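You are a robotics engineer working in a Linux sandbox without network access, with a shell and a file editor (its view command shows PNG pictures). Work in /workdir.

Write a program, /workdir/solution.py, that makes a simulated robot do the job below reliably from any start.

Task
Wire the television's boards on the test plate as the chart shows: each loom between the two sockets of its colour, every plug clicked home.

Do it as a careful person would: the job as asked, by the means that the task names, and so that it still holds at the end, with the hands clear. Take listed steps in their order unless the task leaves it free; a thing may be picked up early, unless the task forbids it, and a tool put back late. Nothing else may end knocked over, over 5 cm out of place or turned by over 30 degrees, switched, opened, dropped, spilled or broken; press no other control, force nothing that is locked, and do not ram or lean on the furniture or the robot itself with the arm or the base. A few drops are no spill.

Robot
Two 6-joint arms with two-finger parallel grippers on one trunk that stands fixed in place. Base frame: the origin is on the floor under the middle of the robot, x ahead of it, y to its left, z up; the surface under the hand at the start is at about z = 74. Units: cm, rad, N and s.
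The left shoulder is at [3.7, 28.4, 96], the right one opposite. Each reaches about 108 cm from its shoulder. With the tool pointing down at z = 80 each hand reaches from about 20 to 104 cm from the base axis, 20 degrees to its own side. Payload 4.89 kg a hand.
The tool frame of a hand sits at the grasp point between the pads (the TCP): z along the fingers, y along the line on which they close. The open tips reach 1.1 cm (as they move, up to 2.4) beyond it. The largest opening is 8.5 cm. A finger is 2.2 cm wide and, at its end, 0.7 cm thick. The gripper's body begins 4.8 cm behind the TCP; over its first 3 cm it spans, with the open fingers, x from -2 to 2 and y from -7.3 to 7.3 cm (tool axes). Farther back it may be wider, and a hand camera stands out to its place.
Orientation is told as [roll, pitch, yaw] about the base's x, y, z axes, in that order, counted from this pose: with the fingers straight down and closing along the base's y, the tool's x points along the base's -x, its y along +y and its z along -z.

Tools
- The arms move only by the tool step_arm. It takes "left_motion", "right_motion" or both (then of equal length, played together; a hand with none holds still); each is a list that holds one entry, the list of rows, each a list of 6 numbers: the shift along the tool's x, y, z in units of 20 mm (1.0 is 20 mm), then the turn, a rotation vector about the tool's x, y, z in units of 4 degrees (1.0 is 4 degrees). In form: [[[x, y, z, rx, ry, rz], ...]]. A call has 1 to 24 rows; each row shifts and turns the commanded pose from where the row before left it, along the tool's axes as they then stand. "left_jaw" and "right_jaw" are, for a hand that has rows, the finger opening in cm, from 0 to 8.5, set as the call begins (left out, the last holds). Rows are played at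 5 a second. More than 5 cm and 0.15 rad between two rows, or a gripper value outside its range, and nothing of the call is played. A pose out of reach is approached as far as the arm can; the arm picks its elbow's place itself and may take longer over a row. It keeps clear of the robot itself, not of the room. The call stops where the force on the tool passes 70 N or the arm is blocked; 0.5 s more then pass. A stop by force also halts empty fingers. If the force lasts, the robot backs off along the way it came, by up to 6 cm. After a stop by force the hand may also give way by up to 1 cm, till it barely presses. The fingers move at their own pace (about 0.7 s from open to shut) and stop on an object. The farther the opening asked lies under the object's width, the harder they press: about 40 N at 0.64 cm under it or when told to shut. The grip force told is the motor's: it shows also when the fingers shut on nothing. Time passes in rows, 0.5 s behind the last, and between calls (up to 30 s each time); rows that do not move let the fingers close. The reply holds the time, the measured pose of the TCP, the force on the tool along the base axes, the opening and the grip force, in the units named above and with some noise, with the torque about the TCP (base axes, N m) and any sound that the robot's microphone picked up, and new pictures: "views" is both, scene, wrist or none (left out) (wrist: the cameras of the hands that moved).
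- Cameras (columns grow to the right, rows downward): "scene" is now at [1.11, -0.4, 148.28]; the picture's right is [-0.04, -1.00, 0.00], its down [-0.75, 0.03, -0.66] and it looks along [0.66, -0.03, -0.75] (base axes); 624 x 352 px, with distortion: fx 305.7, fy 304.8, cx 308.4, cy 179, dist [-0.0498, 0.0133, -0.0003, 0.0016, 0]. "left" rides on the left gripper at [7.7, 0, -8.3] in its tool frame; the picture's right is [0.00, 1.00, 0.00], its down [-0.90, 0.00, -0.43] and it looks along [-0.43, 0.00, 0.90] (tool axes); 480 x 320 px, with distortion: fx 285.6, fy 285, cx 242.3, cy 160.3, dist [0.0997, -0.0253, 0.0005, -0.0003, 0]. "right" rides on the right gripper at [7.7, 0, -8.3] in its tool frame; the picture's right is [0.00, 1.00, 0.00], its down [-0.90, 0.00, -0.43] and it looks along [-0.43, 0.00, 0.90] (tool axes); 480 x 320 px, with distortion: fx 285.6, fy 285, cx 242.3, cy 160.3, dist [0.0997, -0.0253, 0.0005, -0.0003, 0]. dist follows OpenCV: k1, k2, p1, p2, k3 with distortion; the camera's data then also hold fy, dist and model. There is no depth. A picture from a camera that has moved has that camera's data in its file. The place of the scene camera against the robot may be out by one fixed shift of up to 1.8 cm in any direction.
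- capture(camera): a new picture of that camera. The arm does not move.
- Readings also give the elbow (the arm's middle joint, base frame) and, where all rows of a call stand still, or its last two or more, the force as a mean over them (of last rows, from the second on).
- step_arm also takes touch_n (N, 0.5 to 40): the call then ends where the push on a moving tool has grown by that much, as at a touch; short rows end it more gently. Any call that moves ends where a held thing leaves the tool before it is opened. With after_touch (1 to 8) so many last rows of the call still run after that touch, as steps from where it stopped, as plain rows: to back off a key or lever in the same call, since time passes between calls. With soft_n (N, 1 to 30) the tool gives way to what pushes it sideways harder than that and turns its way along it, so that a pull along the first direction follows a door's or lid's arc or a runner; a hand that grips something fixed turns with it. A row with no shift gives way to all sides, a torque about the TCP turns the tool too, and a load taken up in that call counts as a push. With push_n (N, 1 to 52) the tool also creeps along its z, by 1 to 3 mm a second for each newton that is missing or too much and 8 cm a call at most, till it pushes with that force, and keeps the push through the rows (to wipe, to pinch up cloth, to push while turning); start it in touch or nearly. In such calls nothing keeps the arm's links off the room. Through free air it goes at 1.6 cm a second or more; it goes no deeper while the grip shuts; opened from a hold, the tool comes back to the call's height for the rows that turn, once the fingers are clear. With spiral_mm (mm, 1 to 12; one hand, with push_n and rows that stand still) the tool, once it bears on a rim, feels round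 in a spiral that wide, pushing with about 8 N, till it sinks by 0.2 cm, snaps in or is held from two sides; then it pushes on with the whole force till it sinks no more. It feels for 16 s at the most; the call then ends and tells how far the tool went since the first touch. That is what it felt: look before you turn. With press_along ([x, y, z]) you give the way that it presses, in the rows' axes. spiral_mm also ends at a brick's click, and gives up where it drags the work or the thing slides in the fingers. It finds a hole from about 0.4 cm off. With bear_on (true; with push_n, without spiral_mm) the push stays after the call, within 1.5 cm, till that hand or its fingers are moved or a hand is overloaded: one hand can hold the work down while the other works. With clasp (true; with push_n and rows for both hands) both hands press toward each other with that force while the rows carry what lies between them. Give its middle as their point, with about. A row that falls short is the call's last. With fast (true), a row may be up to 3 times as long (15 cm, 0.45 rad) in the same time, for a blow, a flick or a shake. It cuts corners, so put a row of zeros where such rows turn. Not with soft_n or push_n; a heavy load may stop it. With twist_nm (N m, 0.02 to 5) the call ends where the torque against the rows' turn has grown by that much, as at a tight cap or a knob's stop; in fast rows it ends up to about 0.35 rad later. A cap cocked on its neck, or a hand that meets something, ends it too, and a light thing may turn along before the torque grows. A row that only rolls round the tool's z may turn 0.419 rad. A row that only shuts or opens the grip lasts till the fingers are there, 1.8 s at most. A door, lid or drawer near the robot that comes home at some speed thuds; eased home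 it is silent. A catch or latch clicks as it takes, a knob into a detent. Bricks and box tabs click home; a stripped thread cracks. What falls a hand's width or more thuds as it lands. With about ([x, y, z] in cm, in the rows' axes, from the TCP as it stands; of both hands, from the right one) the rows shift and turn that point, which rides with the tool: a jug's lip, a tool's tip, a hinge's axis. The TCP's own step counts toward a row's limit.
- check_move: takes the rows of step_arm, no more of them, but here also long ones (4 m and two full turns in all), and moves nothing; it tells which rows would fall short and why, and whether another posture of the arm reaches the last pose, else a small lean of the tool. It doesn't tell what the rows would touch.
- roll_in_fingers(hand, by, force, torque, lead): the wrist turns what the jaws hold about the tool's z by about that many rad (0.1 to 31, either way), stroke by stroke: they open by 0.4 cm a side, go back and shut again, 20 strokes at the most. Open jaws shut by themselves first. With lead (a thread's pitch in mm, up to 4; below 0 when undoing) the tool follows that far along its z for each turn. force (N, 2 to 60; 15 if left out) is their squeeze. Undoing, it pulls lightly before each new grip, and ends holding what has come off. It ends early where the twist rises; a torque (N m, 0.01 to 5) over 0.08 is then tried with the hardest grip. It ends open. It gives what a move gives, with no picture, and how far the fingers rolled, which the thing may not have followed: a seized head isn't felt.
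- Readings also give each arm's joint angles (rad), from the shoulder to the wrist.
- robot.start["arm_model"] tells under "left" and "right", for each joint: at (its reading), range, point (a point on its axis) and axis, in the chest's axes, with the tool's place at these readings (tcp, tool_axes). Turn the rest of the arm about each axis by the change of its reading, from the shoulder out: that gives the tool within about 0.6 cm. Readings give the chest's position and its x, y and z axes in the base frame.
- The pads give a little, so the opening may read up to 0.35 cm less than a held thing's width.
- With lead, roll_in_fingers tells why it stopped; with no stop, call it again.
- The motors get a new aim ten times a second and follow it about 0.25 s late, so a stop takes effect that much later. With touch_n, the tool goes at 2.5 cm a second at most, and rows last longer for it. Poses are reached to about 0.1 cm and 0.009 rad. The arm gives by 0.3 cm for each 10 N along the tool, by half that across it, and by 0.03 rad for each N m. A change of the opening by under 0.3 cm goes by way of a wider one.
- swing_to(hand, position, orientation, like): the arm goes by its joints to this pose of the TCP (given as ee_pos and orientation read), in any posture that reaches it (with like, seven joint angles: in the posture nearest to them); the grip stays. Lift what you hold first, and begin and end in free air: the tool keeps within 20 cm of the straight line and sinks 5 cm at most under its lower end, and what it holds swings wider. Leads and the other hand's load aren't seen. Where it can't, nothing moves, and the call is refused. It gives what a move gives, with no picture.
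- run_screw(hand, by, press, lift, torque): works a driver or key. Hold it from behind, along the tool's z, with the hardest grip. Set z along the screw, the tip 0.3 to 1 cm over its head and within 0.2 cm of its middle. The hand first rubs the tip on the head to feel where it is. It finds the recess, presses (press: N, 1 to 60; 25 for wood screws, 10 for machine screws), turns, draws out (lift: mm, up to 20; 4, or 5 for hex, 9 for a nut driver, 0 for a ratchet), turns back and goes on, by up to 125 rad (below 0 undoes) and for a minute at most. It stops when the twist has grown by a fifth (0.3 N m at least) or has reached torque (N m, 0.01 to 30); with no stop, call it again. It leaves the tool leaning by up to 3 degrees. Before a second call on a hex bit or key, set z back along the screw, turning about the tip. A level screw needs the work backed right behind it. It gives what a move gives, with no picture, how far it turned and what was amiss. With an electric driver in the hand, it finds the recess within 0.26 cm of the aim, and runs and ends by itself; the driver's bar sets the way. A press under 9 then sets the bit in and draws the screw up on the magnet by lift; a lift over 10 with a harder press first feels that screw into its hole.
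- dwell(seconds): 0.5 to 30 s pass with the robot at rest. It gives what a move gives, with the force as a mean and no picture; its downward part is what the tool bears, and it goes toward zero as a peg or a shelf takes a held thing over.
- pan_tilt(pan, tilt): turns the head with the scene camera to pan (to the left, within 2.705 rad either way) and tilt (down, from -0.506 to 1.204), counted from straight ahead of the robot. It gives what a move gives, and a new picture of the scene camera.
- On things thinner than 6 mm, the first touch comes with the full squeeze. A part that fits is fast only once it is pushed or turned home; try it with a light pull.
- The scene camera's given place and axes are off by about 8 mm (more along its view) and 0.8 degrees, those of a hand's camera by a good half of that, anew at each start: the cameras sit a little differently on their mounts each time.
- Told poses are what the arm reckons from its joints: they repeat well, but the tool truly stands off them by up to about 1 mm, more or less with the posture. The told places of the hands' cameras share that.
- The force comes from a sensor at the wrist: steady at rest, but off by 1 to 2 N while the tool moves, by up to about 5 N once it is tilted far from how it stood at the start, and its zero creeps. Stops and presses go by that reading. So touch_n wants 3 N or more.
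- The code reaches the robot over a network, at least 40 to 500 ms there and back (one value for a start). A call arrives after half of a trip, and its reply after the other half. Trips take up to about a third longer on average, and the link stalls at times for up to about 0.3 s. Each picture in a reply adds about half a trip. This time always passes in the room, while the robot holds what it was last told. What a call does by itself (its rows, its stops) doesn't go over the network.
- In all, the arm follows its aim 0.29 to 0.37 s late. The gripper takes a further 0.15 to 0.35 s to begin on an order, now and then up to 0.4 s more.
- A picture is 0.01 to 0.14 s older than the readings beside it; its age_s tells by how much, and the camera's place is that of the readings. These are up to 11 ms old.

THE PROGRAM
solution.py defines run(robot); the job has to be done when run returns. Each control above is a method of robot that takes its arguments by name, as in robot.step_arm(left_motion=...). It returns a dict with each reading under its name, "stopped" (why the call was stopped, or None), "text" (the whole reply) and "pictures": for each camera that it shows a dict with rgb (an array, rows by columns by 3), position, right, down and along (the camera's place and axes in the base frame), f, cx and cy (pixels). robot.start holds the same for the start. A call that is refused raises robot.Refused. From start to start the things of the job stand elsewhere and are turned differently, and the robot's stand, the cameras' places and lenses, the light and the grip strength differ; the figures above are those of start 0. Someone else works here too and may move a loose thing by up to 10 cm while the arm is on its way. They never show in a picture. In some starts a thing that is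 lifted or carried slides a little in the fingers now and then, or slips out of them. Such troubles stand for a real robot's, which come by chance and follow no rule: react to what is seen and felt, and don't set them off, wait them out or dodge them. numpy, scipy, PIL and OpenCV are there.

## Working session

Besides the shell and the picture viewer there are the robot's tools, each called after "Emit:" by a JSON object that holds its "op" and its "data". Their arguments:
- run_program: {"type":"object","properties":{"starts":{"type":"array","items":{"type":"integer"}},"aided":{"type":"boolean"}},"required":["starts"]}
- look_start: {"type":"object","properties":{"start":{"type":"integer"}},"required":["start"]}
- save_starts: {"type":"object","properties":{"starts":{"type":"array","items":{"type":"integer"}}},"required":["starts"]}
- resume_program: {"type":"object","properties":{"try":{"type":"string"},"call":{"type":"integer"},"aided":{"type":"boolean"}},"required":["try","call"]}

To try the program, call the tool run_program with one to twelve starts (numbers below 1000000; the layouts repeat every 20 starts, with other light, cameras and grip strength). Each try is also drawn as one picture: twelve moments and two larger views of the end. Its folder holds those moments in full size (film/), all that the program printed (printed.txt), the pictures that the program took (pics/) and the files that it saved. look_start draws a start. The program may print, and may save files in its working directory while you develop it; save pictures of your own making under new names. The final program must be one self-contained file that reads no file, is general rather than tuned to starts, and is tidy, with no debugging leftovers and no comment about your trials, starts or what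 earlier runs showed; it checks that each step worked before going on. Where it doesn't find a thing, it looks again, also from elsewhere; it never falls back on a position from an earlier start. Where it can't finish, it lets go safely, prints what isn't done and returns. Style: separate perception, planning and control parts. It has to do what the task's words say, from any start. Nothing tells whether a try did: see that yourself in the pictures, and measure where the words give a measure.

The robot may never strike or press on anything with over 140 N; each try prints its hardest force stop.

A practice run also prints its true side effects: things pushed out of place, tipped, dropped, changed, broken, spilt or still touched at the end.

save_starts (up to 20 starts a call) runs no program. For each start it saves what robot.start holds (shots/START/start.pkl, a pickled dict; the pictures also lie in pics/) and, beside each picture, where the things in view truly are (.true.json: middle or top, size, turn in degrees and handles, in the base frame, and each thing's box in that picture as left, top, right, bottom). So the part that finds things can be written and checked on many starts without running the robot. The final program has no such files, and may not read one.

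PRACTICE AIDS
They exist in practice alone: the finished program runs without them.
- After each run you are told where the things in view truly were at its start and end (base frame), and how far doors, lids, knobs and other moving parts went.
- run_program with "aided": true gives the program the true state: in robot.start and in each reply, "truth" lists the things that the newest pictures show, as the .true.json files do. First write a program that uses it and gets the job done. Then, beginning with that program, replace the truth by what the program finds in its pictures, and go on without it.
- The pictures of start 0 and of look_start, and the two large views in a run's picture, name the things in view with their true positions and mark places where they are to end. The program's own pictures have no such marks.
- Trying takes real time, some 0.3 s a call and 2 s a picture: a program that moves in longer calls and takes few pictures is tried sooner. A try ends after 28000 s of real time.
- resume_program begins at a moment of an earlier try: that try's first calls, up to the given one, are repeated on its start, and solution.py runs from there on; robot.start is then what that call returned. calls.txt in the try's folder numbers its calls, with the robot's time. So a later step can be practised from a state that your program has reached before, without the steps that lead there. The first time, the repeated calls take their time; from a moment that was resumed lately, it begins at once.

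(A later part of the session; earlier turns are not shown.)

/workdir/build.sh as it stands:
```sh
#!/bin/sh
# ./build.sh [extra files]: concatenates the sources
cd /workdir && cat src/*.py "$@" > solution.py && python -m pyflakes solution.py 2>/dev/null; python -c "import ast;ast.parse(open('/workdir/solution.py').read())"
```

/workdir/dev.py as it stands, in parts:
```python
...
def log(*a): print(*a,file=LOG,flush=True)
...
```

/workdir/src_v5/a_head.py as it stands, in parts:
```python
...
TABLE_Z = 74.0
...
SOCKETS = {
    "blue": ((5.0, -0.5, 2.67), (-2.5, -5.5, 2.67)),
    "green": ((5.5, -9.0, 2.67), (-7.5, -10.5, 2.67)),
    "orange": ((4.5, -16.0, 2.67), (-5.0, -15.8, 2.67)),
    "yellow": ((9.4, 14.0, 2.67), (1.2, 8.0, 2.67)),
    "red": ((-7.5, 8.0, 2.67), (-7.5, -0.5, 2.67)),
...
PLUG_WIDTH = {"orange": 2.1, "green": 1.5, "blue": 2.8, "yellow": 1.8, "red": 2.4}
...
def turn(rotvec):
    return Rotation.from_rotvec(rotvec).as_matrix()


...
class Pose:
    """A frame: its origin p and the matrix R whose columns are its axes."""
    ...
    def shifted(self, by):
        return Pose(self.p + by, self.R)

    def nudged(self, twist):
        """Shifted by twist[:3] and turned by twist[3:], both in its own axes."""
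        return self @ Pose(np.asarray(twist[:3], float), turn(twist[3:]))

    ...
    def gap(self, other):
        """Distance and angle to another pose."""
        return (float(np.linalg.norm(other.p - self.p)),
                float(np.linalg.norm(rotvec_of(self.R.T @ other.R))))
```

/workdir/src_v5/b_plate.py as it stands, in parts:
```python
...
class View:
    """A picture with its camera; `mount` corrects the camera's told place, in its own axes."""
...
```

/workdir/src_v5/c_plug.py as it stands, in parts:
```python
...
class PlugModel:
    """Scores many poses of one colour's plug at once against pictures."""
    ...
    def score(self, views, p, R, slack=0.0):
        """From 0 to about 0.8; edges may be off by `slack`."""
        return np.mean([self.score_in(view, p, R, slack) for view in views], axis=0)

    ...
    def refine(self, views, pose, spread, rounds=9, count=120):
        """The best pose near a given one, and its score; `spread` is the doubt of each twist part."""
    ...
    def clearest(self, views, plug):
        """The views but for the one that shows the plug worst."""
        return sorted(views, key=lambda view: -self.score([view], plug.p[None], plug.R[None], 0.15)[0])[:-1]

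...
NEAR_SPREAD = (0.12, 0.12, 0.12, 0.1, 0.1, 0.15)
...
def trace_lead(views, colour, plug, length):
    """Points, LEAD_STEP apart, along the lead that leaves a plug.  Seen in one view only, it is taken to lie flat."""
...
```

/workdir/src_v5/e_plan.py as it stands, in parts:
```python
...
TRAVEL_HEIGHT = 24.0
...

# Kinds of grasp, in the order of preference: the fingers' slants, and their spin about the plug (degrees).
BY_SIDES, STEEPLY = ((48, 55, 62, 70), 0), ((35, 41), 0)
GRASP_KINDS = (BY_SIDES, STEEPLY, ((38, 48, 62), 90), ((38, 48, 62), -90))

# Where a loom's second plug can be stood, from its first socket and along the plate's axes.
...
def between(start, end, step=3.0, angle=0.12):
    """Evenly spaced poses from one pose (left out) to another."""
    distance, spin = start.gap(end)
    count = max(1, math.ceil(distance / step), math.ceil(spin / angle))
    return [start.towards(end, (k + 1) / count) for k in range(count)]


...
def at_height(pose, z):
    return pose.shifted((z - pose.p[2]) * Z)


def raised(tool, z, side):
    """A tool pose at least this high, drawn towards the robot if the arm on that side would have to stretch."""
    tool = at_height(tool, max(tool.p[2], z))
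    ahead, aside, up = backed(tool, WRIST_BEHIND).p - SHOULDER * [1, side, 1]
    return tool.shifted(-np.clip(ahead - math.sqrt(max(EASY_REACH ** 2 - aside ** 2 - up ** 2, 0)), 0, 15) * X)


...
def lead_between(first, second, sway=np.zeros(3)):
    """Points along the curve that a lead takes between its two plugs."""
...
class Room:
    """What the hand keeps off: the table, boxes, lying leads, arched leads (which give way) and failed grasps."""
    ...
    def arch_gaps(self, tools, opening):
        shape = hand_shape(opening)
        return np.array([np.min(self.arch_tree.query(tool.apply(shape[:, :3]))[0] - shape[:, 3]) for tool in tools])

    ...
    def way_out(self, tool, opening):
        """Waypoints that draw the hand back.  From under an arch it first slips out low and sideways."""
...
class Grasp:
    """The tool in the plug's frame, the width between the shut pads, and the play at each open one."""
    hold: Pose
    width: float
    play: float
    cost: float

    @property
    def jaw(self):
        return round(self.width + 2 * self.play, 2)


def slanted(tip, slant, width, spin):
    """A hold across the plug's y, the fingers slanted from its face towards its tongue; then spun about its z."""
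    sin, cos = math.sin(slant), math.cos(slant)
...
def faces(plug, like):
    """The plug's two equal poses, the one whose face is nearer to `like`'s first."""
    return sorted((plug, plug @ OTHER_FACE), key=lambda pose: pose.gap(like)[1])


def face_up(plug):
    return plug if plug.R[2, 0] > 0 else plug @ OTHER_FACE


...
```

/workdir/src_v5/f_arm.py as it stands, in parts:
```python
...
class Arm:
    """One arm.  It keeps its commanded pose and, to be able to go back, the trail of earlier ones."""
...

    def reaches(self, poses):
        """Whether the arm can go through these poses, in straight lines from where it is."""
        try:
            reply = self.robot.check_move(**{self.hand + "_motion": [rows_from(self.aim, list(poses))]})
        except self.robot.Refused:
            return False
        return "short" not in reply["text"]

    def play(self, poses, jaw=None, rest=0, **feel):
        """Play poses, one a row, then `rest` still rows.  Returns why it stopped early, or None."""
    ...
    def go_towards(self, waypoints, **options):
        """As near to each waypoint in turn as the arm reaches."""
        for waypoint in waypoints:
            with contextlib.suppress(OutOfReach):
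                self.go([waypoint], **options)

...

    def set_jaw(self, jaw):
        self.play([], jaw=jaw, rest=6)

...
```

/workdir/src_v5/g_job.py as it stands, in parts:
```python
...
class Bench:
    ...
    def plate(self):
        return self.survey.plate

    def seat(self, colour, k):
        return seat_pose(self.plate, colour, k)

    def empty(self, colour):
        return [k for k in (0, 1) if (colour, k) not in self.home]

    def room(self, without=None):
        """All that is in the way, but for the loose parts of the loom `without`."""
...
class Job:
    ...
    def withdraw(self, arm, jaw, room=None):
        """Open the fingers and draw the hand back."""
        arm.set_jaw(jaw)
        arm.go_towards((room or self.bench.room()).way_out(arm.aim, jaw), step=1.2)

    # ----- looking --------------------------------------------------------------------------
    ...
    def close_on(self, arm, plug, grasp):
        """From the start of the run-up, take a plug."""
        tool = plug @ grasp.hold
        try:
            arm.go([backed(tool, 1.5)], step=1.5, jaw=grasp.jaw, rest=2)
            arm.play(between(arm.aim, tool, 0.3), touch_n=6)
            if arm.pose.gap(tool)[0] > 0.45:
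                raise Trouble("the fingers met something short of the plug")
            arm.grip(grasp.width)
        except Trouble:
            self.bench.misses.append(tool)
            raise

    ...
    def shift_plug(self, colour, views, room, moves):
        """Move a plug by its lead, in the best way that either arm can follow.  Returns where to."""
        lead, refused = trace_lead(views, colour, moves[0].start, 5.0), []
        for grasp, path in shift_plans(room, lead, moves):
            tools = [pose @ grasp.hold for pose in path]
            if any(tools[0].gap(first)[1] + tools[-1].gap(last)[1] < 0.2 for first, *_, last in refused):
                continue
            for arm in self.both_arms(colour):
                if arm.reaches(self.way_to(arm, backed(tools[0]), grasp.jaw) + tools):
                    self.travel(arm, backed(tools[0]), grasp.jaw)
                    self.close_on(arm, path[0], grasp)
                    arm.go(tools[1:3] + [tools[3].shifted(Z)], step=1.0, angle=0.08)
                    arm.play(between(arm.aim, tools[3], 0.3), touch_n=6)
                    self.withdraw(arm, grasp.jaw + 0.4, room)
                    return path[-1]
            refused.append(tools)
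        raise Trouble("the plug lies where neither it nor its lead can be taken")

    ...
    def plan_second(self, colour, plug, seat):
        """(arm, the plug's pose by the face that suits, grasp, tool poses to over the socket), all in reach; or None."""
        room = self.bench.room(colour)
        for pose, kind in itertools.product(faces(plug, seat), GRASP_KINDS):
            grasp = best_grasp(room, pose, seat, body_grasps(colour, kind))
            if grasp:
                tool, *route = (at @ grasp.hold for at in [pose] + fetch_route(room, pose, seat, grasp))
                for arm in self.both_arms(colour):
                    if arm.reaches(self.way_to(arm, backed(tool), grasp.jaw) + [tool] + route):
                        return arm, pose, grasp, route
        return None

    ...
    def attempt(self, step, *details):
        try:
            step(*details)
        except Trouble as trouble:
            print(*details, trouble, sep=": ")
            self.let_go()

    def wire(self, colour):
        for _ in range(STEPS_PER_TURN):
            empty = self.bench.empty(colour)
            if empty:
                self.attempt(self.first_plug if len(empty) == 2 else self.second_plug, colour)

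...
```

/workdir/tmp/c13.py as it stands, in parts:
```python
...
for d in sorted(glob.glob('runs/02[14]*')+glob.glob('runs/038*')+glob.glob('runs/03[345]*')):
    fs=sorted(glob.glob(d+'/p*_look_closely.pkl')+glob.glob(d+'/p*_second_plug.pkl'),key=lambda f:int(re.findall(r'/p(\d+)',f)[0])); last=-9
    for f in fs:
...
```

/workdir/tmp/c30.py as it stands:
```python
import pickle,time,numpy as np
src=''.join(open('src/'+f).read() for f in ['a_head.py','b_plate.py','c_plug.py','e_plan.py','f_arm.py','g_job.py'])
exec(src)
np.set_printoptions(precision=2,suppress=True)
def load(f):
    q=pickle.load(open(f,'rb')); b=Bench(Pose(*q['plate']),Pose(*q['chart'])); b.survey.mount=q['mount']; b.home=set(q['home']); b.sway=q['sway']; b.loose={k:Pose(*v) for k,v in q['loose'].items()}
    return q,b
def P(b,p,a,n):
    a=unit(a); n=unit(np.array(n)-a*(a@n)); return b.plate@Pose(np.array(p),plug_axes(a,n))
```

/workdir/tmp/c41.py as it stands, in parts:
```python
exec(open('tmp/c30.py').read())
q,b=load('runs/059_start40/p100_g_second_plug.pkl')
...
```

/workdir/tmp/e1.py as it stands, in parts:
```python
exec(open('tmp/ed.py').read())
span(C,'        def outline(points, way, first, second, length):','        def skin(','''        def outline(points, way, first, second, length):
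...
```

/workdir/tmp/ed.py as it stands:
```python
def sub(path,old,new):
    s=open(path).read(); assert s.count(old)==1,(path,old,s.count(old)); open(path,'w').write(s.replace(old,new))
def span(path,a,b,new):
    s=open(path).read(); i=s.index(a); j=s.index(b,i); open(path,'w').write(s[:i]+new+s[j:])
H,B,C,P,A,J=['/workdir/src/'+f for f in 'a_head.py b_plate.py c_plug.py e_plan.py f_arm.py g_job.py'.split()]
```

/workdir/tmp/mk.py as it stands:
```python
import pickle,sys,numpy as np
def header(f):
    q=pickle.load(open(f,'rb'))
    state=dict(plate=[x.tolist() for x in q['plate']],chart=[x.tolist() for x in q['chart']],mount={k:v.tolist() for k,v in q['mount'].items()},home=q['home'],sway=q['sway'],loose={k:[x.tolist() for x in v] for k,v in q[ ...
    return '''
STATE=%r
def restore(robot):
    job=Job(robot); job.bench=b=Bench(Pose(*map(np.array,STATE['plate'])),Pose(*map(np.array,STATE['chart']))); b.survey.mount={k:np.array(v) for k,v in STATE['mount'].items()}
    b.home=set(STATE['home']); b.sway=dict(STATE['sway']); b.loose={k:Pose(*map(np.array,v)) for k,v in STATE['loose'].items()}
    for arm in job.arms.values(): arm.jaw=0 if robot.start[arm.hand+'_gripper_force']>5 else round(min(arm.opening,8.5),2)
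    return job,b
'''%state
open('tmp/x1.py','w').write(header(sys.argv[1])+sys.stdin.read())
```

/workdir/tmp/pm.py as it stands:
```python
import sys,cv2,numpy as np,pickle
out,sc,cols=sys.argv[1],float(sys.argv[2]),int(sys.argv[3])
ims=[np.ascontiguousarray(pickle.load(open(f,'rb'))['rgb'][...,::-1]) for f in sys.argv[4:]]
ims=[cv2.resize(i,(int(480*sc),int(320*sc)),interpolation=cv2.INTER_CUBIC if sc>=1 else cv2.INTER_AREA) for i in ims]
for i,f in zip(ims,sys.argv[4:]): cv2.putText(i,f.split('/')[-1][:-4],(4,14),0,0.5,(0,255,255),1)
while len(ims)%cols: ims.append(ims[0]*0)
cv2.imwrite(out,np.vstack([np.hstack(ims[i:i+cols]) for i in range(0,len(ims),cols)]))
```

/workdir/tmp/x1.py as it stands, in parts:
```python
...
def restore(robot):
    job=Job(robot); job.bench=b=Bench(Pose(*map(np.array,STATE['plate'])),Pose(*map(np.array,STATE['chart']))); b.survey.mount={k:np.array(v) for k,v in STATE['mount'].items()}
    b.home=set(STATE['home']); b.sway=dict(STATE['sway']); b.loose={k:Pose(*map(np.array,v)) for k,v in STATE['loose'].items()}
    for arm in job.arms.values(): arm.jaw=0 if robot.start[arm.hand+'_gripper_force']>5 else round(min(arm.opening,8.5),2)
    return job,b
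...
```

```bash
cd /workdir && python3 - <<'E'
exec(open('tmp/ed.py').read())
sub(P,'''# Kinds of grasp, in the order of preference: the fingers' slants, and their spin about the plug (degrees).
BY_SIDES, STEEPLY = ((48, 55, 62, 70), 0), ((35, 41), 0)
GRASP_KINDS = (BY_SIDES, STEEPLY, ((38, 48, 62), 90), ((38, 48, 62), -90))
''','''# Kinds of grasp: the fingers' slants, and their spin about the plug (degrees).
BY_SIDES, STEEPLY = ((48, 55, 62, 70), 0), ((35, 41), 0)
BY_FACES = ((38, 48, 62), 90), ((38, 48, 62), -90)
''')
sub(P,'''def face_up(plug):
''','''def righted(plug):
    """A plug that stands askew, drawn as much more upright as the closing fingers will draw it."""
    lean = math.atan2(plug.R[2, 1], -plug.R[2, 2]) if plug.R[2, 2] < -0.7 else 0
    spin = turn(math.copysign(np.clip(abs(lean) - 0.17, 0, 0.21), lean) * X)
    return plug @ Pose(0.5 * (spin @ Z - Z), spin)


def ways_to_take(plug, seat):
    """Pairs of a second plug's pose and a kind of grasp, in the order of preference."""
    for pose in faces(plug, seat):
        yield righted(pose), BY_SIDES
        yield righted(pose), STEEPLY
        yield pose, BY_FACES[int(pose.R[2, 1] < 0)]


def face_up(plug):
''')
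sub(J,'''        for pose, kind in itertools.product(faces(plug, seat), GRASP_KINDS):
''','''        for pose, kind in ways_to_take(plug, seat):
''')
sub(A,'''    def reaches(self, poses):
''','''    @property
    def winding(self):
        """How far the tool is rolled about its z from the middle of the wrist's range."""
        return -self.side * self.readings[self.hand + "_joint angles"][-1]

    def reaches(self, poses):
''')
sub(A,'''    def set_jaw(self, jaw):
''','''    def creep_to(self, goal):
        """Slowly to a pose, or till the tool touches something.  Returns whether it touched."""
        return bool(self.play(between(self.aim, goal, 0.3), touch_n=6))

    def set_jaw(self, jaw):
''')
sub(J,'''        """Open the fingers and draw the hand back."""
        arm.set_jaw(jaw)
        arm.go_towards((room or self.bench.room()).way_out(arm.aim, jaw), step=1.2)
''','''        """Open the fingers and draw the hand back.  A wrist near its stop is then unwound, high up."""
        arm.set_jaw(jaw)
        arm.go_towards((room or self.bench.room()).way_out(arm.aim, jaw), step=1.2)
        if abs(arm.winding) > 2.4:
            high = raised(arm.aim, TABLE_Z + TRAVEL_HEIGHT, arm.side)
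            arm.go_towards([high, high.nudged([0, 0, 0, 0, 0, -math.copysign(1.5, arm.winding)])])
''')
sub(J,'''        """From the start of the run-up, take a plug."""
''','''        """From the start of the run-up, take a plug.  Fingers that meet the table early go on along it."""
''')
sub(J,'''            arm.play(between(arm.aim, tool, 0.3), touch_n=6)
            if arm.pose.gap(tool)[0] > 0.45:
''','''            if arm.creep_to(tool) and arm.pose.p[2] < tool.p[2] + 0.35 and arm.pose.gap(tool)[0] > 0.3:
                arm.creep_to(at_height(tool, arm.pose.p[2] + 0.03))
            if arm.pose.gap(tool)[0] > 0.45:
''')
sub(J,'''                    arm.play(between(arm.aim, tools[3], 0.3), touch_n=6)
''','''                    arm.creep_to(tools[3])
''')
E
grep -n -B3 -A3 'met something short' runs/059_start40/log.txt runs/038_start33/log.txt | cut -c1-260 | head -40; ls runs | tail -20; grep -n 'step_arm' runs/059_start40/calls.txt | head -3 | cut -c1-300
```

```text
runs/059_start40/log.txt-86-[201] shift_plug 15
runs/059_start40/log.txt-87-      [202] check: right hand would fall short: row 2, 3, 4, 5, 6, 7 (row 2: joint 6 at its end (1 is at the shoulder); short by 2.2 cm and 1.501 rad; another posture of the arm r
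runs/059_start40/log.txt-88-[207] close_on left P([-5.12 -5.36 2.37] a[0.50 -0.86 -0.09] n[0.05 -0.08 1.00]) G(slant0 at[-0.40 0 -2.75] play0.55 c0.61)
runs/059_start40/log.txt:89:   TROUBLE in close_on the fingers met something short of the plug
runs/059_start40/log.txt:90:   TROUBLE in shift_plug the fingers met something short of the plug
runs/059_start40/log.txt:91:   TROUBLE in set_down_anew the fingers met something short of the plug
runs/059_start40/log.txt:92:   TROUBLE in second_plug the fingers met something short of the plug
runs/059_start40/log.txt-93-[209] let_go
runs/059_start40/log.txt-94-   way_out 2 [1.92 -3.29 4.41] tool z [-0.05 0.08 -1.00]
runs/059_start40/log.txt-95-[212] second_plug green
--
runs/059_start40/log.txt-250-   plan_first P([5.17 24.99 0.50] a[0.17 -0.98 0] n[0 0 1.00]) twin [0 4.62 0.02] (0, 8.5) swing 0 top 23
runs/059_start40/log.txt-251-[491] close_on left P([5.17 24.99 0.50] a[0.17 -0.98 0] n[0 0 1.00]) G(slant55 at[0.40 0 0.04] play0.65 c0.12)
runs/059_start40/log.txt-252-      [493] ["stopped in row 5 (left hand): the force on the tool changed by as much as was asked; the commanded pose now lies on the row's line, as far along as the tool got"]
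runs/059_start40/log.txt:253:   TROUBLE in close_on the fingers met something short of the plug
runs/059_start40/log.txt:254:   TROUBLE in first_plug the fingers met something short of the plug
runs/059_start40/log.txt-255-[493] let_go
runs/059_start40/log.txt-256-[495] first_plug yellow
runs/059_start40/log.txt-257-[498] untangle left yellow
--
runs/038_start33/log.txt-76-   plan_first P([10.12 25.60 0.50] a[-0.42 -0.91 0] n[0 0 1.00]) twin [0 4.62 0.03] (0, 8.5) swing 0 top 23
runs/038_start33/log.txt-77-[173] close_on left P([10.12 25.60 0.50] a[-0.42 -0.91 0] n[0 0 1.00]) G(slant55 at[0.40 0 0.04] play0.65 c0.10)
runs/038_start33/log.txt-78-      [175] ["stopped in row 5 (left hand): the force on the tool changed by as much as was asked; the commanded pose now lies on the row's line, as far along as the tool got"]
runs/038_start33/log.txt:79:   TROUBLE in close_on the fingers met something short of the plug
runs/038_start33/log.txt:80:   TROUBLE in first_plug the fingers met something short of the plug
runs/038_start33/log.txt-81-[175] let_go
runs/038_start33/log.txt-82-[177] first_plug yellow
runs/038_start33/log.txt-83-   plan_first P([10.15 25.67 0.50] a[-0.41 -0.91 0] n[0 0 1.00]) twin [0 4.58 -0.04] (0, 8.5) swing 0 top 23
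050_start38
051_start38
052_start38
053_start38
054_start39
054_start41
054_start43
054_start46
055_start38
056_start38
057_start38
058_start38
059_start40
059_start42
059_start44
059_start45
059_start47
059_start48
059_start49
059_start58
1:1 1.1 s step_arm
2:2 5.2 s step_arm
3:3 6.4 s step_arm
```

```bash
cd /workdir && ls runs/059_start40/*.pkl | sed 's|.*/||' | awk -F_ '{n=substr($1,2)+0; if ((n>478 && n<500)||(n>85&&n<104)) print}' | tr '\n' ' '; sed -n 243,256p runs/059_start40/log.txt | cut -c1-200; sed -n '484,496p' runs/059_start40/calls.txt
```

```text
p094_g_look_closely.pkl p097_g_look_closely.pkl p100_g_second_plug.pkl p485_look_over.pkl p489_y_first_plug.pkl p498_look_over.pkl    refine 0.73 by [0 0.04 -0.11] [-1.00 0 0] P([-5.05 -15.79 5.93] a[0 0.01 -1.00] n[-1.00 0 0]) truth []
   press (4,) True went [-0.03 0.04 -0.96] force [-1.00 -0.50 1.90] opening 2.12
   way_out 2 [-5.33 0.08 2.36] tool z [0.51 -0.01 -0.86]
[480] first_plug yellow
[485] untangle left yellow
   untangle -> False
   plan_first P([5.21 24.93 0.50] a[0.18 -0.98 0] n[0 0 1.00]) twin [0 4.60 -0.01] (0, 8.5) swing 0 top 23
   plan_first P([5.17 24.99 0.50] a[0.17 -0.98 0] n[0 0 1.00]) twin [0 4.62 0.02] (0, 8.5) swing 0 top 23
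[491] close_on left P([5.17 24.99 0.50] a[0.17 -0.98 0] n[0 0 1.00]) G(slant55 at[0.40 0 0.04] play0.65 c0.12)
      [493] ["stopped in row 5 (left hand): the force on the tool changed by as much as was asked; the commanded pose now lies on the row's line, as far along as the tool got"]
   TROUBLE in close_on the fingers met something short of the plug
   TROUBLE in first_plug the fingers met something short of the plug
[493] let_go
[495] first_plug yellow
484 1042.1 s step_arm
485 1042.4 s capture
486 1044.1 s check_move
487 1044.3 s check_move
488 1047.5 s step_arm
489 1047.7 s capture
490 1048.5 s check_move
491 1048.7 s check_move
492 1050.9 s step_arm
493 1052.9 s step_arm
494 1055.1 s step_arm
495 1057.7 s step_arm
496 1058.0 s check_move
```

```bash
cd /workdir && python3 tmp/mk.py runs/059_start40/p485_look_over.pkl <<'E'
_ct=Arm.creep_to
def _creep(self,goal):
    r=_ct(self,goal); log('   creep',r,self.pose.p-goal.p,self.force); return r
Arm.creep_to=_creep
def _run(robot):
    job,b=restore(robot)
    log('plate',b.plate.p)
    job.attempt(job.first_plug,'yellow')
    log('wind',[a.winding for a in job.arms.values()])
E
./build.sh dev.py tmp/x1.py
```

```text
(no output)
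```

Emit:
{"op": "resume_program", "data": {"try": "059_start40", "call": 480}}

```text
start 40: the program ran to its end; ended at 1093 s after 24 calls; force stops 0; side effects: none; picture: runs/060_start40/film.png
truly, at the start (base frame, cm): red loom middle [61.7, 23.3, 74.3]; red plug middle [61.9, 14.7, 74.5], turned -59.0 degrees; red plug middle [66.3, 16.0, 74.5], turned -121.0 degrees; yellow loom middle [75.0, 21.7, 74.3]; yellow plug middle [74.2, 13.1, 74.5], turned 69.0 degrees; yellow plug middle [78.7, 13.9, 74.5], turned 116.0 degrees; blue loom middle [70.9, -42.6, 74.3]; blue plug middle [68.6, -34.3, 74.5], turned 84.0 degrees; blue plug middle [73.2, -34.3, 74.5], turned 102.0 degrees; green loom middle [60.2, -30.0, 75.0]; green plug middle [53.9, -24.5, 74.5], turned 149.0 degrees; green plug middle [57.7, -21.9, 74.5], turned 164.0 degrees; orange loom middle [86.3, -47.6, 74.3]; orange plug middle [82.0, -40.2, 74.5], turned 26.0 degrees; orange plug middle [86.4, -39.0, 74.5], turned -101.0 degrees
truly, at the end (base frame, cm): red loom middle [61.7, 23.3, 74.3]; red plug middle [61.9, 14.7, 74.5], turned -59.0 degrees; red plug middle [66.3, 16.0, 74.5], turned -121.0 degrees; yellow loom middle [82.4, 8.3, 84.3]; yellow plug middle [82.9, 11.3, 75.4], turned -178.0 degrees; yellow plug middle [82.9, 3.0, 77.3], turned -178.0 degrees; blue loom middle [74.0, -10.9, 83.6]; blue plug middle [71.0, -16.5, 77.3], turned -180.0 degrees; green loom middle [71.1, -18.0, 81.2]; green plug middle [66.1, -21.5, 77.3], turned 180.0 degrees; green plug middle [78.9, -20.0, 77.3], turned 1.0 degrees; orange loom middle [73.5, -28.6, 84.8]; orange plug middle [68.5, -26.8, 77.2], turned 179.0 degrees; orange plug middle [78.0, -27.0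, 77.3], turned 180.0 degrees; wiring chart middle [101.7, -21.3, 87.3], turned -91.0 degrees
```

```bash
cd /workdir && cut -c1-200 runs/060_start40/log.txt
python3 tmp/mk.py runs/059_start40/p094_g_look_closely.pkl <<'E'
_ct=Arm.creep_to
def _creep(self,goal):
    r=_ct(self,goal); log('   creep',r,self.pose.p-goal.p,self.force); return r
Arm.creep_to=_creep
def _run(robot):
    job,b=restore(robot)
    job.wire('green')
    log('wind',[a.winding for a in job.arms.values()])
E
./build.sh dev.py tmp/x1.py
```

```text
plate [73.47 -11.01 73.87]
[0] first_plug yellow
[5] untangle left yellow
   untangle -> False
   plan_first P([5.24 24.95 0.50] a[0.19 -0.98 0] n[0 0 1.00]) twin [0 4.61 -0.07] (0, 8.5) swing 0 top 23
   plan_first P([5.20 24.98 0.50] a[0.18 -0.98 0] n[0 0 1.00]) twin [0 4.61 0.01] (0, 8.5) swing 0 top 23
[11] close_on left P([5.20 24.98 0.50] a[0.18 -0.98 0] n[0 0 1.00]) G(slant55 at[0.40 0 0.04] play0.65 c0.12)
   creep False [0.05 0.08 0.10] [1.00 4.50 2.60]
   opening 1.80 off [0.04 0.01 0.14]
[18] plug_in left yellow 0 G(slant55 at[0.40 0 0.04] play0.65 c0.12)
   refine 0.64 by [0 0 0.13] [1.00 0 5.00] P([9.45 14.08 5.68] a[0 -0.01 -1.00] n[-1.00 0.08 0]) truth []
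   press (4,) True went [-0.24 -0.06 -1.07] force [0.90 -0.60 2.70] opening 1.80
wind [-0.414, -0.599]
real time 87 s
```

Emit:
{"op": "resume_program", "data": {"try": "059_start40", "call": 91}}

```text
start 40: the program ran to its end; ended at 272 s after 35 calls; force stops 0; side effects: none; picture: runs/061_start40/film.png
truly, at the start (base frame, cm): red loom middle [61.7, 23.3, 74.3]; red plug middle [61.9, 14.7, 74.5], turned -59.0 degrees; red plug middle [66.3, 16.0, 74.5], turned -121.0 degrees; yellow loom middle [75.0, 21.7, 74.3]; yellow plug middle [74.2, 13.1, 74.5], turned 69.0 degrees; yellow plug middle [78.7, 13.9, 74.5], turned 116.0 degrees; blue loom middle [70.9, -42.6, 74.3]; blue plug middle [68.6, -34.3, 74.5], turned 84.0 degrees; blue plug middle [73.2, -34.3, 74.5], turned 102.0 degrees; green loom middle [60.2, -30.0, 75.0]; green plug middle [53.9, -24.5, 74.5], turned 149.0 degrees; green plug middle [57.7, -21.9, 74.5], turned 164.0 degrees; orange loom middle [86.3, -47.6, 74.3]; orange plug middle [82.0, -40.2, 74.5], turned 26.0 degrees; orange plug middle [86.4, -39.0, 74.5], turned -101.0 degrees
truly, at the end (base frame, cm): red loom middle [61.7, 23.3, 74.3]; red plug middle [61.9, 14.7, 74.5], turned -59.0 degrees; red plug middle [66.3, 16.0, 74.5], turned -121.0 degrees; yellow loom middle [75.0, 21.7, 74.3]; yellow plug middle [74.2, 13.1, 74.5], turned 69.0 degrees; yellow plug middle [78.7, 13.9, 74.5], turned 116.0 degrees; blue loom middle [74.2, -11.9, 84.4]; blue plug middle [78.5, -11.5, 77.3], turned -180.0 degrees; blue plug middle [71.0, -16.5, 77.3], turned 180.0 degrees; green loom middle [72.4, -21.7, 84.1]; green plug middle [66.0, -21.5, 77.3], turned -178.0 degrees; green plug middle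 [79.0, -20.0, 77.2], turned -180.0 degrees; wiring chart middle [101.7, -21.3, 87.3], turned -91.0 degrees
green: the fingers shut to 0.00 cm on a width of 1.50 cm
```

```bash
cd /workdir && cut -c1-200 runs/061_start40/log.txt; python3 tmp/pm.py tmp/m.png 1.4 3 runs/061_start40/p0*.pkl; ls runs/061_start40/*.pkl
```

```text
[0] second_plug green
[0] look_closely right green [78.92 -33.22 75.22]
   look_closely -> [P([4.38 -22.02 1.45] a[0.20 -0.49 -0.85] n[0.90 -0.25 0.36]) [. .]]
   refine 0.51 by [0.01 0.01 0] [0 0 -1.00] P([4.38 -22.03 1.46] a[0.20 -0.49 -0.85] n[0.91 -0.24 0.35]) truth []
[10] close_on right P([4.42 -21.94 1.43] a[0.28 -0.30 -0.91] n[-0.91 0.24 -0.35]) G(slant70 at[0.25 0 0.09] play0.35 c0.24)
   creep False [-0.05 0.02 0.07] [-1.40 0.40 0.50]
   TROUBLE in close_on the fingers shut to 0.00 cm on a width of 1.50 cm
   TROUBLE in second_plug the fingers shut to 0.00 cm on a width of 1.50 cm
[13] let_go
[15] second_plug green
[15] look_closely right green [77.80 -33.04 75.33]
   look_closely -> [P([4.32 -19.67 1.39] a[-0.31 -0.63 -0.71] n[0.91 0.04 -0.42]) [. .]]
   refine 0.70 by [-0.03 0.01 -0.01] [0 -2.00 1.00] P([4.30 -19.67 1.41] a[-0.34 -0.63 -0.69] n[0.90 0 -0.44]) truth []
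[25] close_on right P([4.30 -19.67 1.41] a[-0.34 -0.63 -0.69] n[-0.90 0 0.44]) G(slant48 at[0 -0.50 -0.16] play0.65 c0.31)
   creep False [-0.01 0.04 0.06] [0.20 0.40 -0.30]
   opening 1.01 off [-0.01 0.04 0.06]
[29] plug_in right green 1 G(slant48 at[0 -0.50 -0.16] play0.65 c0.31)
   refine 0.51 by [0.09 0 0.18] [0 1.00 0] P([-7.57 -10.46 5.72] a[-0.02 0 -1.00] n[-1.00 0 0.02]) truth []
   press (4,) True went [-0.02 -0.25 -1.19] force [-0.20 0.20 1.70] opening 1.01
wind [0.6, -2.053]
real time 138 s
runs/061_start40/p003_g_look_closely.pkl
runs/061_start40/p006_g_look_closely.pkl
runs/061_start40/p009_g_second_plug.pkl
runs/061_start40/p018_g_look_closely.pkl
runs/061_start40/p021_g_look_closely.pkl
runs/061_start40/p024_g_second_plug.pkl
runs/061_start40/p031_g_plug_in.pkl
```

View /workdir/tmp/m.png

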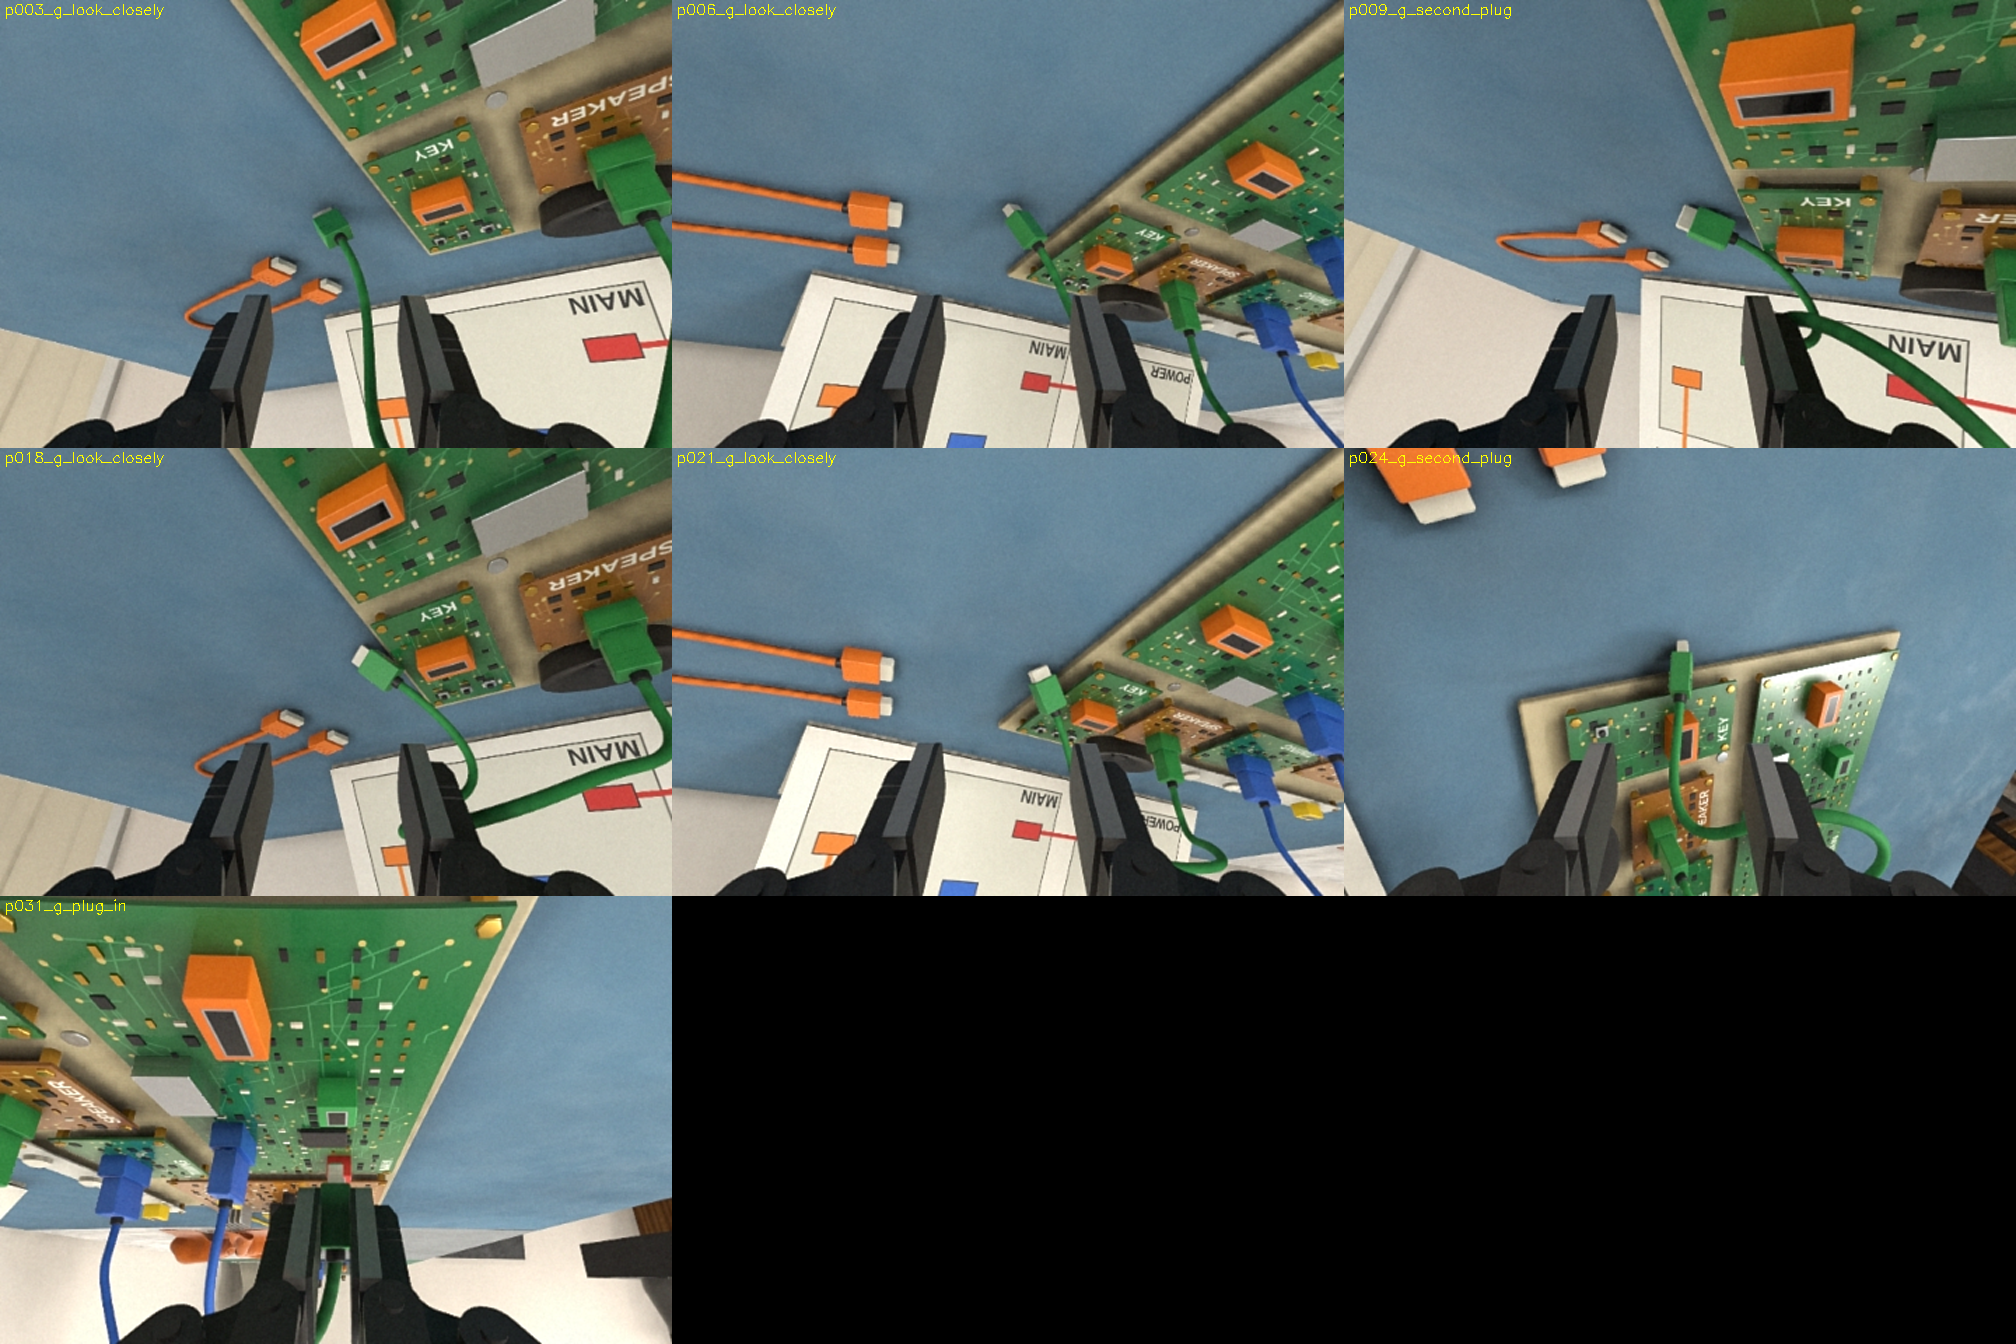

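```bash
cd /workdir && cat > tmp/c50.py <<'E'
exec(open('tmp/c30.py').read())
import glob,re,sys
from multiprocessing import Pool
COL={c[0]:c for c in SOCKETS}
def one(f):
    q,b=load(f); c=COL[f.split('/')[-1][5]]; m=PlugModel(c); plug=b.loose[c]
    v=View(q,q['mount'][q['cam']])
    d=f.rsplit('/',1)[0]; n=int(f.split('/')[-1][1:4])
    fs=sorted(glob.glob(d+'/p*.pkl')); i=fs.index(f); prev=[]
    while 'look_closely' in fs[i-1] and len(prev)<3: i-=1; prev.append(fs[i])
    vs=[View(p,p['mount'][p['cam']]) for p in (pickle.load(open(x,'rb')) for x in prev)]
    views=vs+[v]
    p2,s=m.refine(views if len(views)==3 else m.clearest(views,plug),plug,NEAR_SPREAD)
    last=m.score([v],p2.p[None],p2.R[None],0.1)[0]
    tool=Pose(*q['tool']); k=b.empty(c)[0]; seated=b.seat(c,1-k)
    r=b.room(c); 
    g=[]
    for lead in (lead_between(p2,seated)[3:20],trace_lead(vs,c,p2,10.0)[3:]):
        rr=Room(r.table,r.boxes,[],[lead],[])
        g.append(rr.arch_gaps([tool.shifted(x*tool.R[:,2]) for x in (0,2,4,5.5,7)],PLUG_WIDTH[c]+1.3).min())
    return '%s %s n%d s%.2f last %.2f bez %.2f traced %.2f'%(d[6:],f.split('/')[-1][1:6],len(vs),s,last,*g),last,g
fs=[f for d in sorted(glob.glob('runs/0[3-6]*')) if int(d[5:8]) in (37,38,39,54,59,61) for f in sorted(glob.glob(d+'/p*_second_plug.pkl'))]
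print(len(fs))
with Pool(4) as p: R=p.map(one,fs)
L=np.array([r[1] for r in R]); G=np.array([r[2] for r in R])
print(np.percentile(L,[0,5,10,25,50]),np.percentile(G,[0,5,10,25,50],axis=0).T)
for r in R:
    if r[1]<0.5 or min(r[2])<0.6: print(r[0])
E
nproc; time python3 tmp/c50.py
```

```text
2
90
[0.09 0.62 0.67 0.72 0.75] [[-1.79 -1.31 -1.13 -0.74 -0.49]
 [-1.67 -1.42 -1.3  -0.9  -0.42]]
38_start31 052_b n2 s0.69 last 0.74 bez -0.64 traced -1.67
38_start31 094_g n2 s0.71 last 0.70 bez 0.26 traced -0.07
38_start31 136_o n2 s0.74 last 0.78 bez 0.60 traced 0.52
38_start31 179_y n2 s0.76 last 0.77 bez 0.36 traced 0.62
38_start31 221_r n2 s0.74 last 0.76 bez 0.12 traced 0.60
38_start32 051_b n2 s0.65 last 0.70 bez -0.56 traced 0.22
38_start32 093_g n2 s0.66 last 0.64 bez -1.72 traced -0.31
38_start32 108_g n2 s0.63 last 0.54 bez 1.61 traced 0.35
38_start32 139_g n3 s0.70 last 0.64 bez -1.10 traced -0.02
38_start32 181_o n2 s0.72 last 0.78 bez 0.58 traced 0.58
38_start32 224_y n2 s0.74 last 0.79 bez 0.61 traced 0.60
38_start32 282_r n2 s0.71 last 0.78 bez -1.15 traced -0.63
38_start33 051_b n2 s0.66 last 0.73 bez 0.15 traced -0.53
38_start33 110_g n3 s0.70 last 0.67 bez -0.38 traced 1.54
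38_start33 152_o n2 s0.69 last 0.76 bez 0.55 traced 0.50
38_start33 208_y n2 s0.74 last 0.78 bez 0.59 traced 0.29
38_start33 250_r n2 s0.73 last 0.81 bez 0.19 traced 0.95
38_start34 052_b n2 s0.67 last 0.73 bez -0.58 traced -1.60
38_start34 113_g n2 s0.70 last 0.67 bez -0.40 traced 0.17
38_start34 190_o n2 s0.75 last 0.82 bez 0.46 traced 0.60
38_start34 233_y n2 s0.71 last 0.74 bez 0.61 traced 0.42
38_start34 291_r n2 s0.72 last 0.77 bez -0.04 traced 0.71
54_start39 099_g n2 s0.63 last 0.69 bez 0.06 traced -0.20
54_start39 180_o n2 s0.71 last 0.79 bez -0.44 traced -0.69
54_start39 225_y n2 s0.78 last 0.75 bez -0.42 traced -0.68
54_start39 268_r n2 s0.74 last 0.79 bez -1.02 traced -1.62
54_start41 054_b n2 s0.69 last 0.75 bez -0.54 traced -1.31
54_start41 098_g n2 s0.70 last 0.75 bez -0.80 traced -0.14
54_start41 179_o n2 s0.71 last 0.79 bez -0.40 traced -0.57
54_start41 224_y n2 s0.73 last 0.78 bez -0.50 traced -1.18
54_start41 267_r n2 s0.74 last 0.80 bez -0.43 traced -0.16
54_start43 054_b n2 s0.66 last 0.67 bez -0.62 traced -0.85
54_start43 099_g n2 s0.72 last 0.76 bez -1.12 traced -0.22
54_start43 194_o n2 s0.73 last 0.80 bez -0.34 traced -0.50
54_start43 239_y n2 s0.72 last 0.75 bez -0.51 traced -1.29
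54_start43 282_r n2 s0.75 last 0.82 bez -1.07 traced -1.02
54_start46 054_b n2 s0.67 last 0.70 bez -0.22 traced -0.40
54_start46 099_g n2 s0.72 last 0.75 bez -1.23 traced -0.34
54_start46 144_o n2 s0.71 last 0.80 bez -0.32 traced -0.79
54_start46 223_y n2 s0.76 last 0.76 bez -0.36 traced -0.91
54_start46 322_r n2 s0.77 last 0.80 bez -1.13 traced -0.95
59_start40 055_b n2 s0.69 last 0.72 bez -0.72 traced -1.37
59_start40 100_g n2 s0.70 last 0.70 bez -0.66 traced -1.14
59_start40 116_g n2 s0.51 last 0.09 bez -1.68 traced 0.89
59_start40 133_g n2 s0.70 last 0.70 bez -1.79 traced 0.45
59_start40 368_g n3 s0.58 last 0.61 bez -1.38 traced -0.70
59_start40 386_g n2 s0.60 last 0.66 bez -1.72 traced 1.27
59_start40 468_o n2 s0.76 last 0.82 bez -0.21 traced -0.35
59_start40 526_y n2 s0.76 last 0.80 bez -0.67 traced -1.19
59_start40 569_r n2 s0.75 last 0.81 bez -0.71 traced -0.42
59_start42 054_b n2 s0.67 last 0.73 bez -0.46 traced -1.47
59_start42 098_g n2 s0.69 last 0.73 bez -0.74 traced -0.22
59_start42 143_o n2 s0.74 last 0.81 bez -0.23 traced -0.29
59_start42 188_y n2 s0.71 last 0.75 bez -0.51 traced -0.41
59_start42 231_r n2 s0.68 last 0.77 bez -0.57 traced -0.42
59_start44 054_b n2 s0.70 last 0.77 bez -0.84 traced -1.32
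59_start44 099_g n2 s0.70 last 0.71 bez -1.11 traced -0.31
59_start44 144_o n2 s0.68 last 0.75 bez -0.36 traced -0.67
59_start44 189_y n2 s0.74 last 0.79 bez -0.51 traced -0.91
59_start44 232_r n2 s0.75 last 0.78 bez -0.56 traced -0.14
59_start45 054_b n2 s0.70 last 0.75 bez -0.74 traced -1.26
59_start45 099_g n2 s0.70 last 0.71 bez -1.22 traced -0.25
59_start45 144_o n2 s0.72 last 0.76 bez -0.17 traced -0.63
59_start45 189_y n2 s0.75 last 0.78 bez -0.63 traced -0.75
59_start45 232_r n2 s0.73 last 0.79 bez -0.68 traced -0.27
59_start47 054_b n2 s0.69 last 0.71 bez -0.48 traced -1.10
59_start47 099_g n2 s0.75 last 0.76 bez -1.14 traced -0.46
59_start47 186_o n2 s0.73 last 0.80 bez -0.40 traced -0.48
59_start47 231_y n2 s0.70 last 0.79 bez -0.43 traced -0.56
59_start47 274_r n2 s0.73 last 0.74 bez -0.81 traced -1.65
59_start48 054_b n2 s0.69 last 0.74 bez -0.46 traced -1.07
59_start48 149_g n2 s0.71 last 0.74 bez -1.00 traced -0.19
59_start48 194_o n2 s0.72 last 0.80 bez -0.58 traced -0.54
59_start48 239_y n2 s0.74 last 0.76 bez -0.41 traced -1.00
59_start48 282_r n2 s0.74 last 0.80 bez -1.03 traced -1.30
59_start49 098_g n2 s0.75 last 0.76 bez -0.72 traced 0.28
59_start49 177_o n2 s0.75 last 0.83 bez -0.52 traced -1.24
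59_start49 222_y n2 s0.72 last 0.75 bez -0.48 traced -1.37
59_start49 265_r n2 s0.69 last 0.74 bez -1.02 traced -0.48
59_start58 075_g n2 s0.72 last 0.75 bez -1.01 traced -0.37
59_start58 152_b n2 s0.69 last 0.74 bez -0.74 traced -0.88
59_start58 231_o n2 s0.72 last 0.79 bez -0.31 traced -0.82
59_start58 276_y n2 s0.75 last 0.82 bez -0.39 traced -0.65
59_start58 319_r n2 s0.76 last 0.80 bez -0.30 traced 0.09
61_start40 009_g n2 s0.51 last 0.14 bez 0.87 traced 0.23
real	0m12.884s
user	0m22.435s
sys	0m1.658s
```

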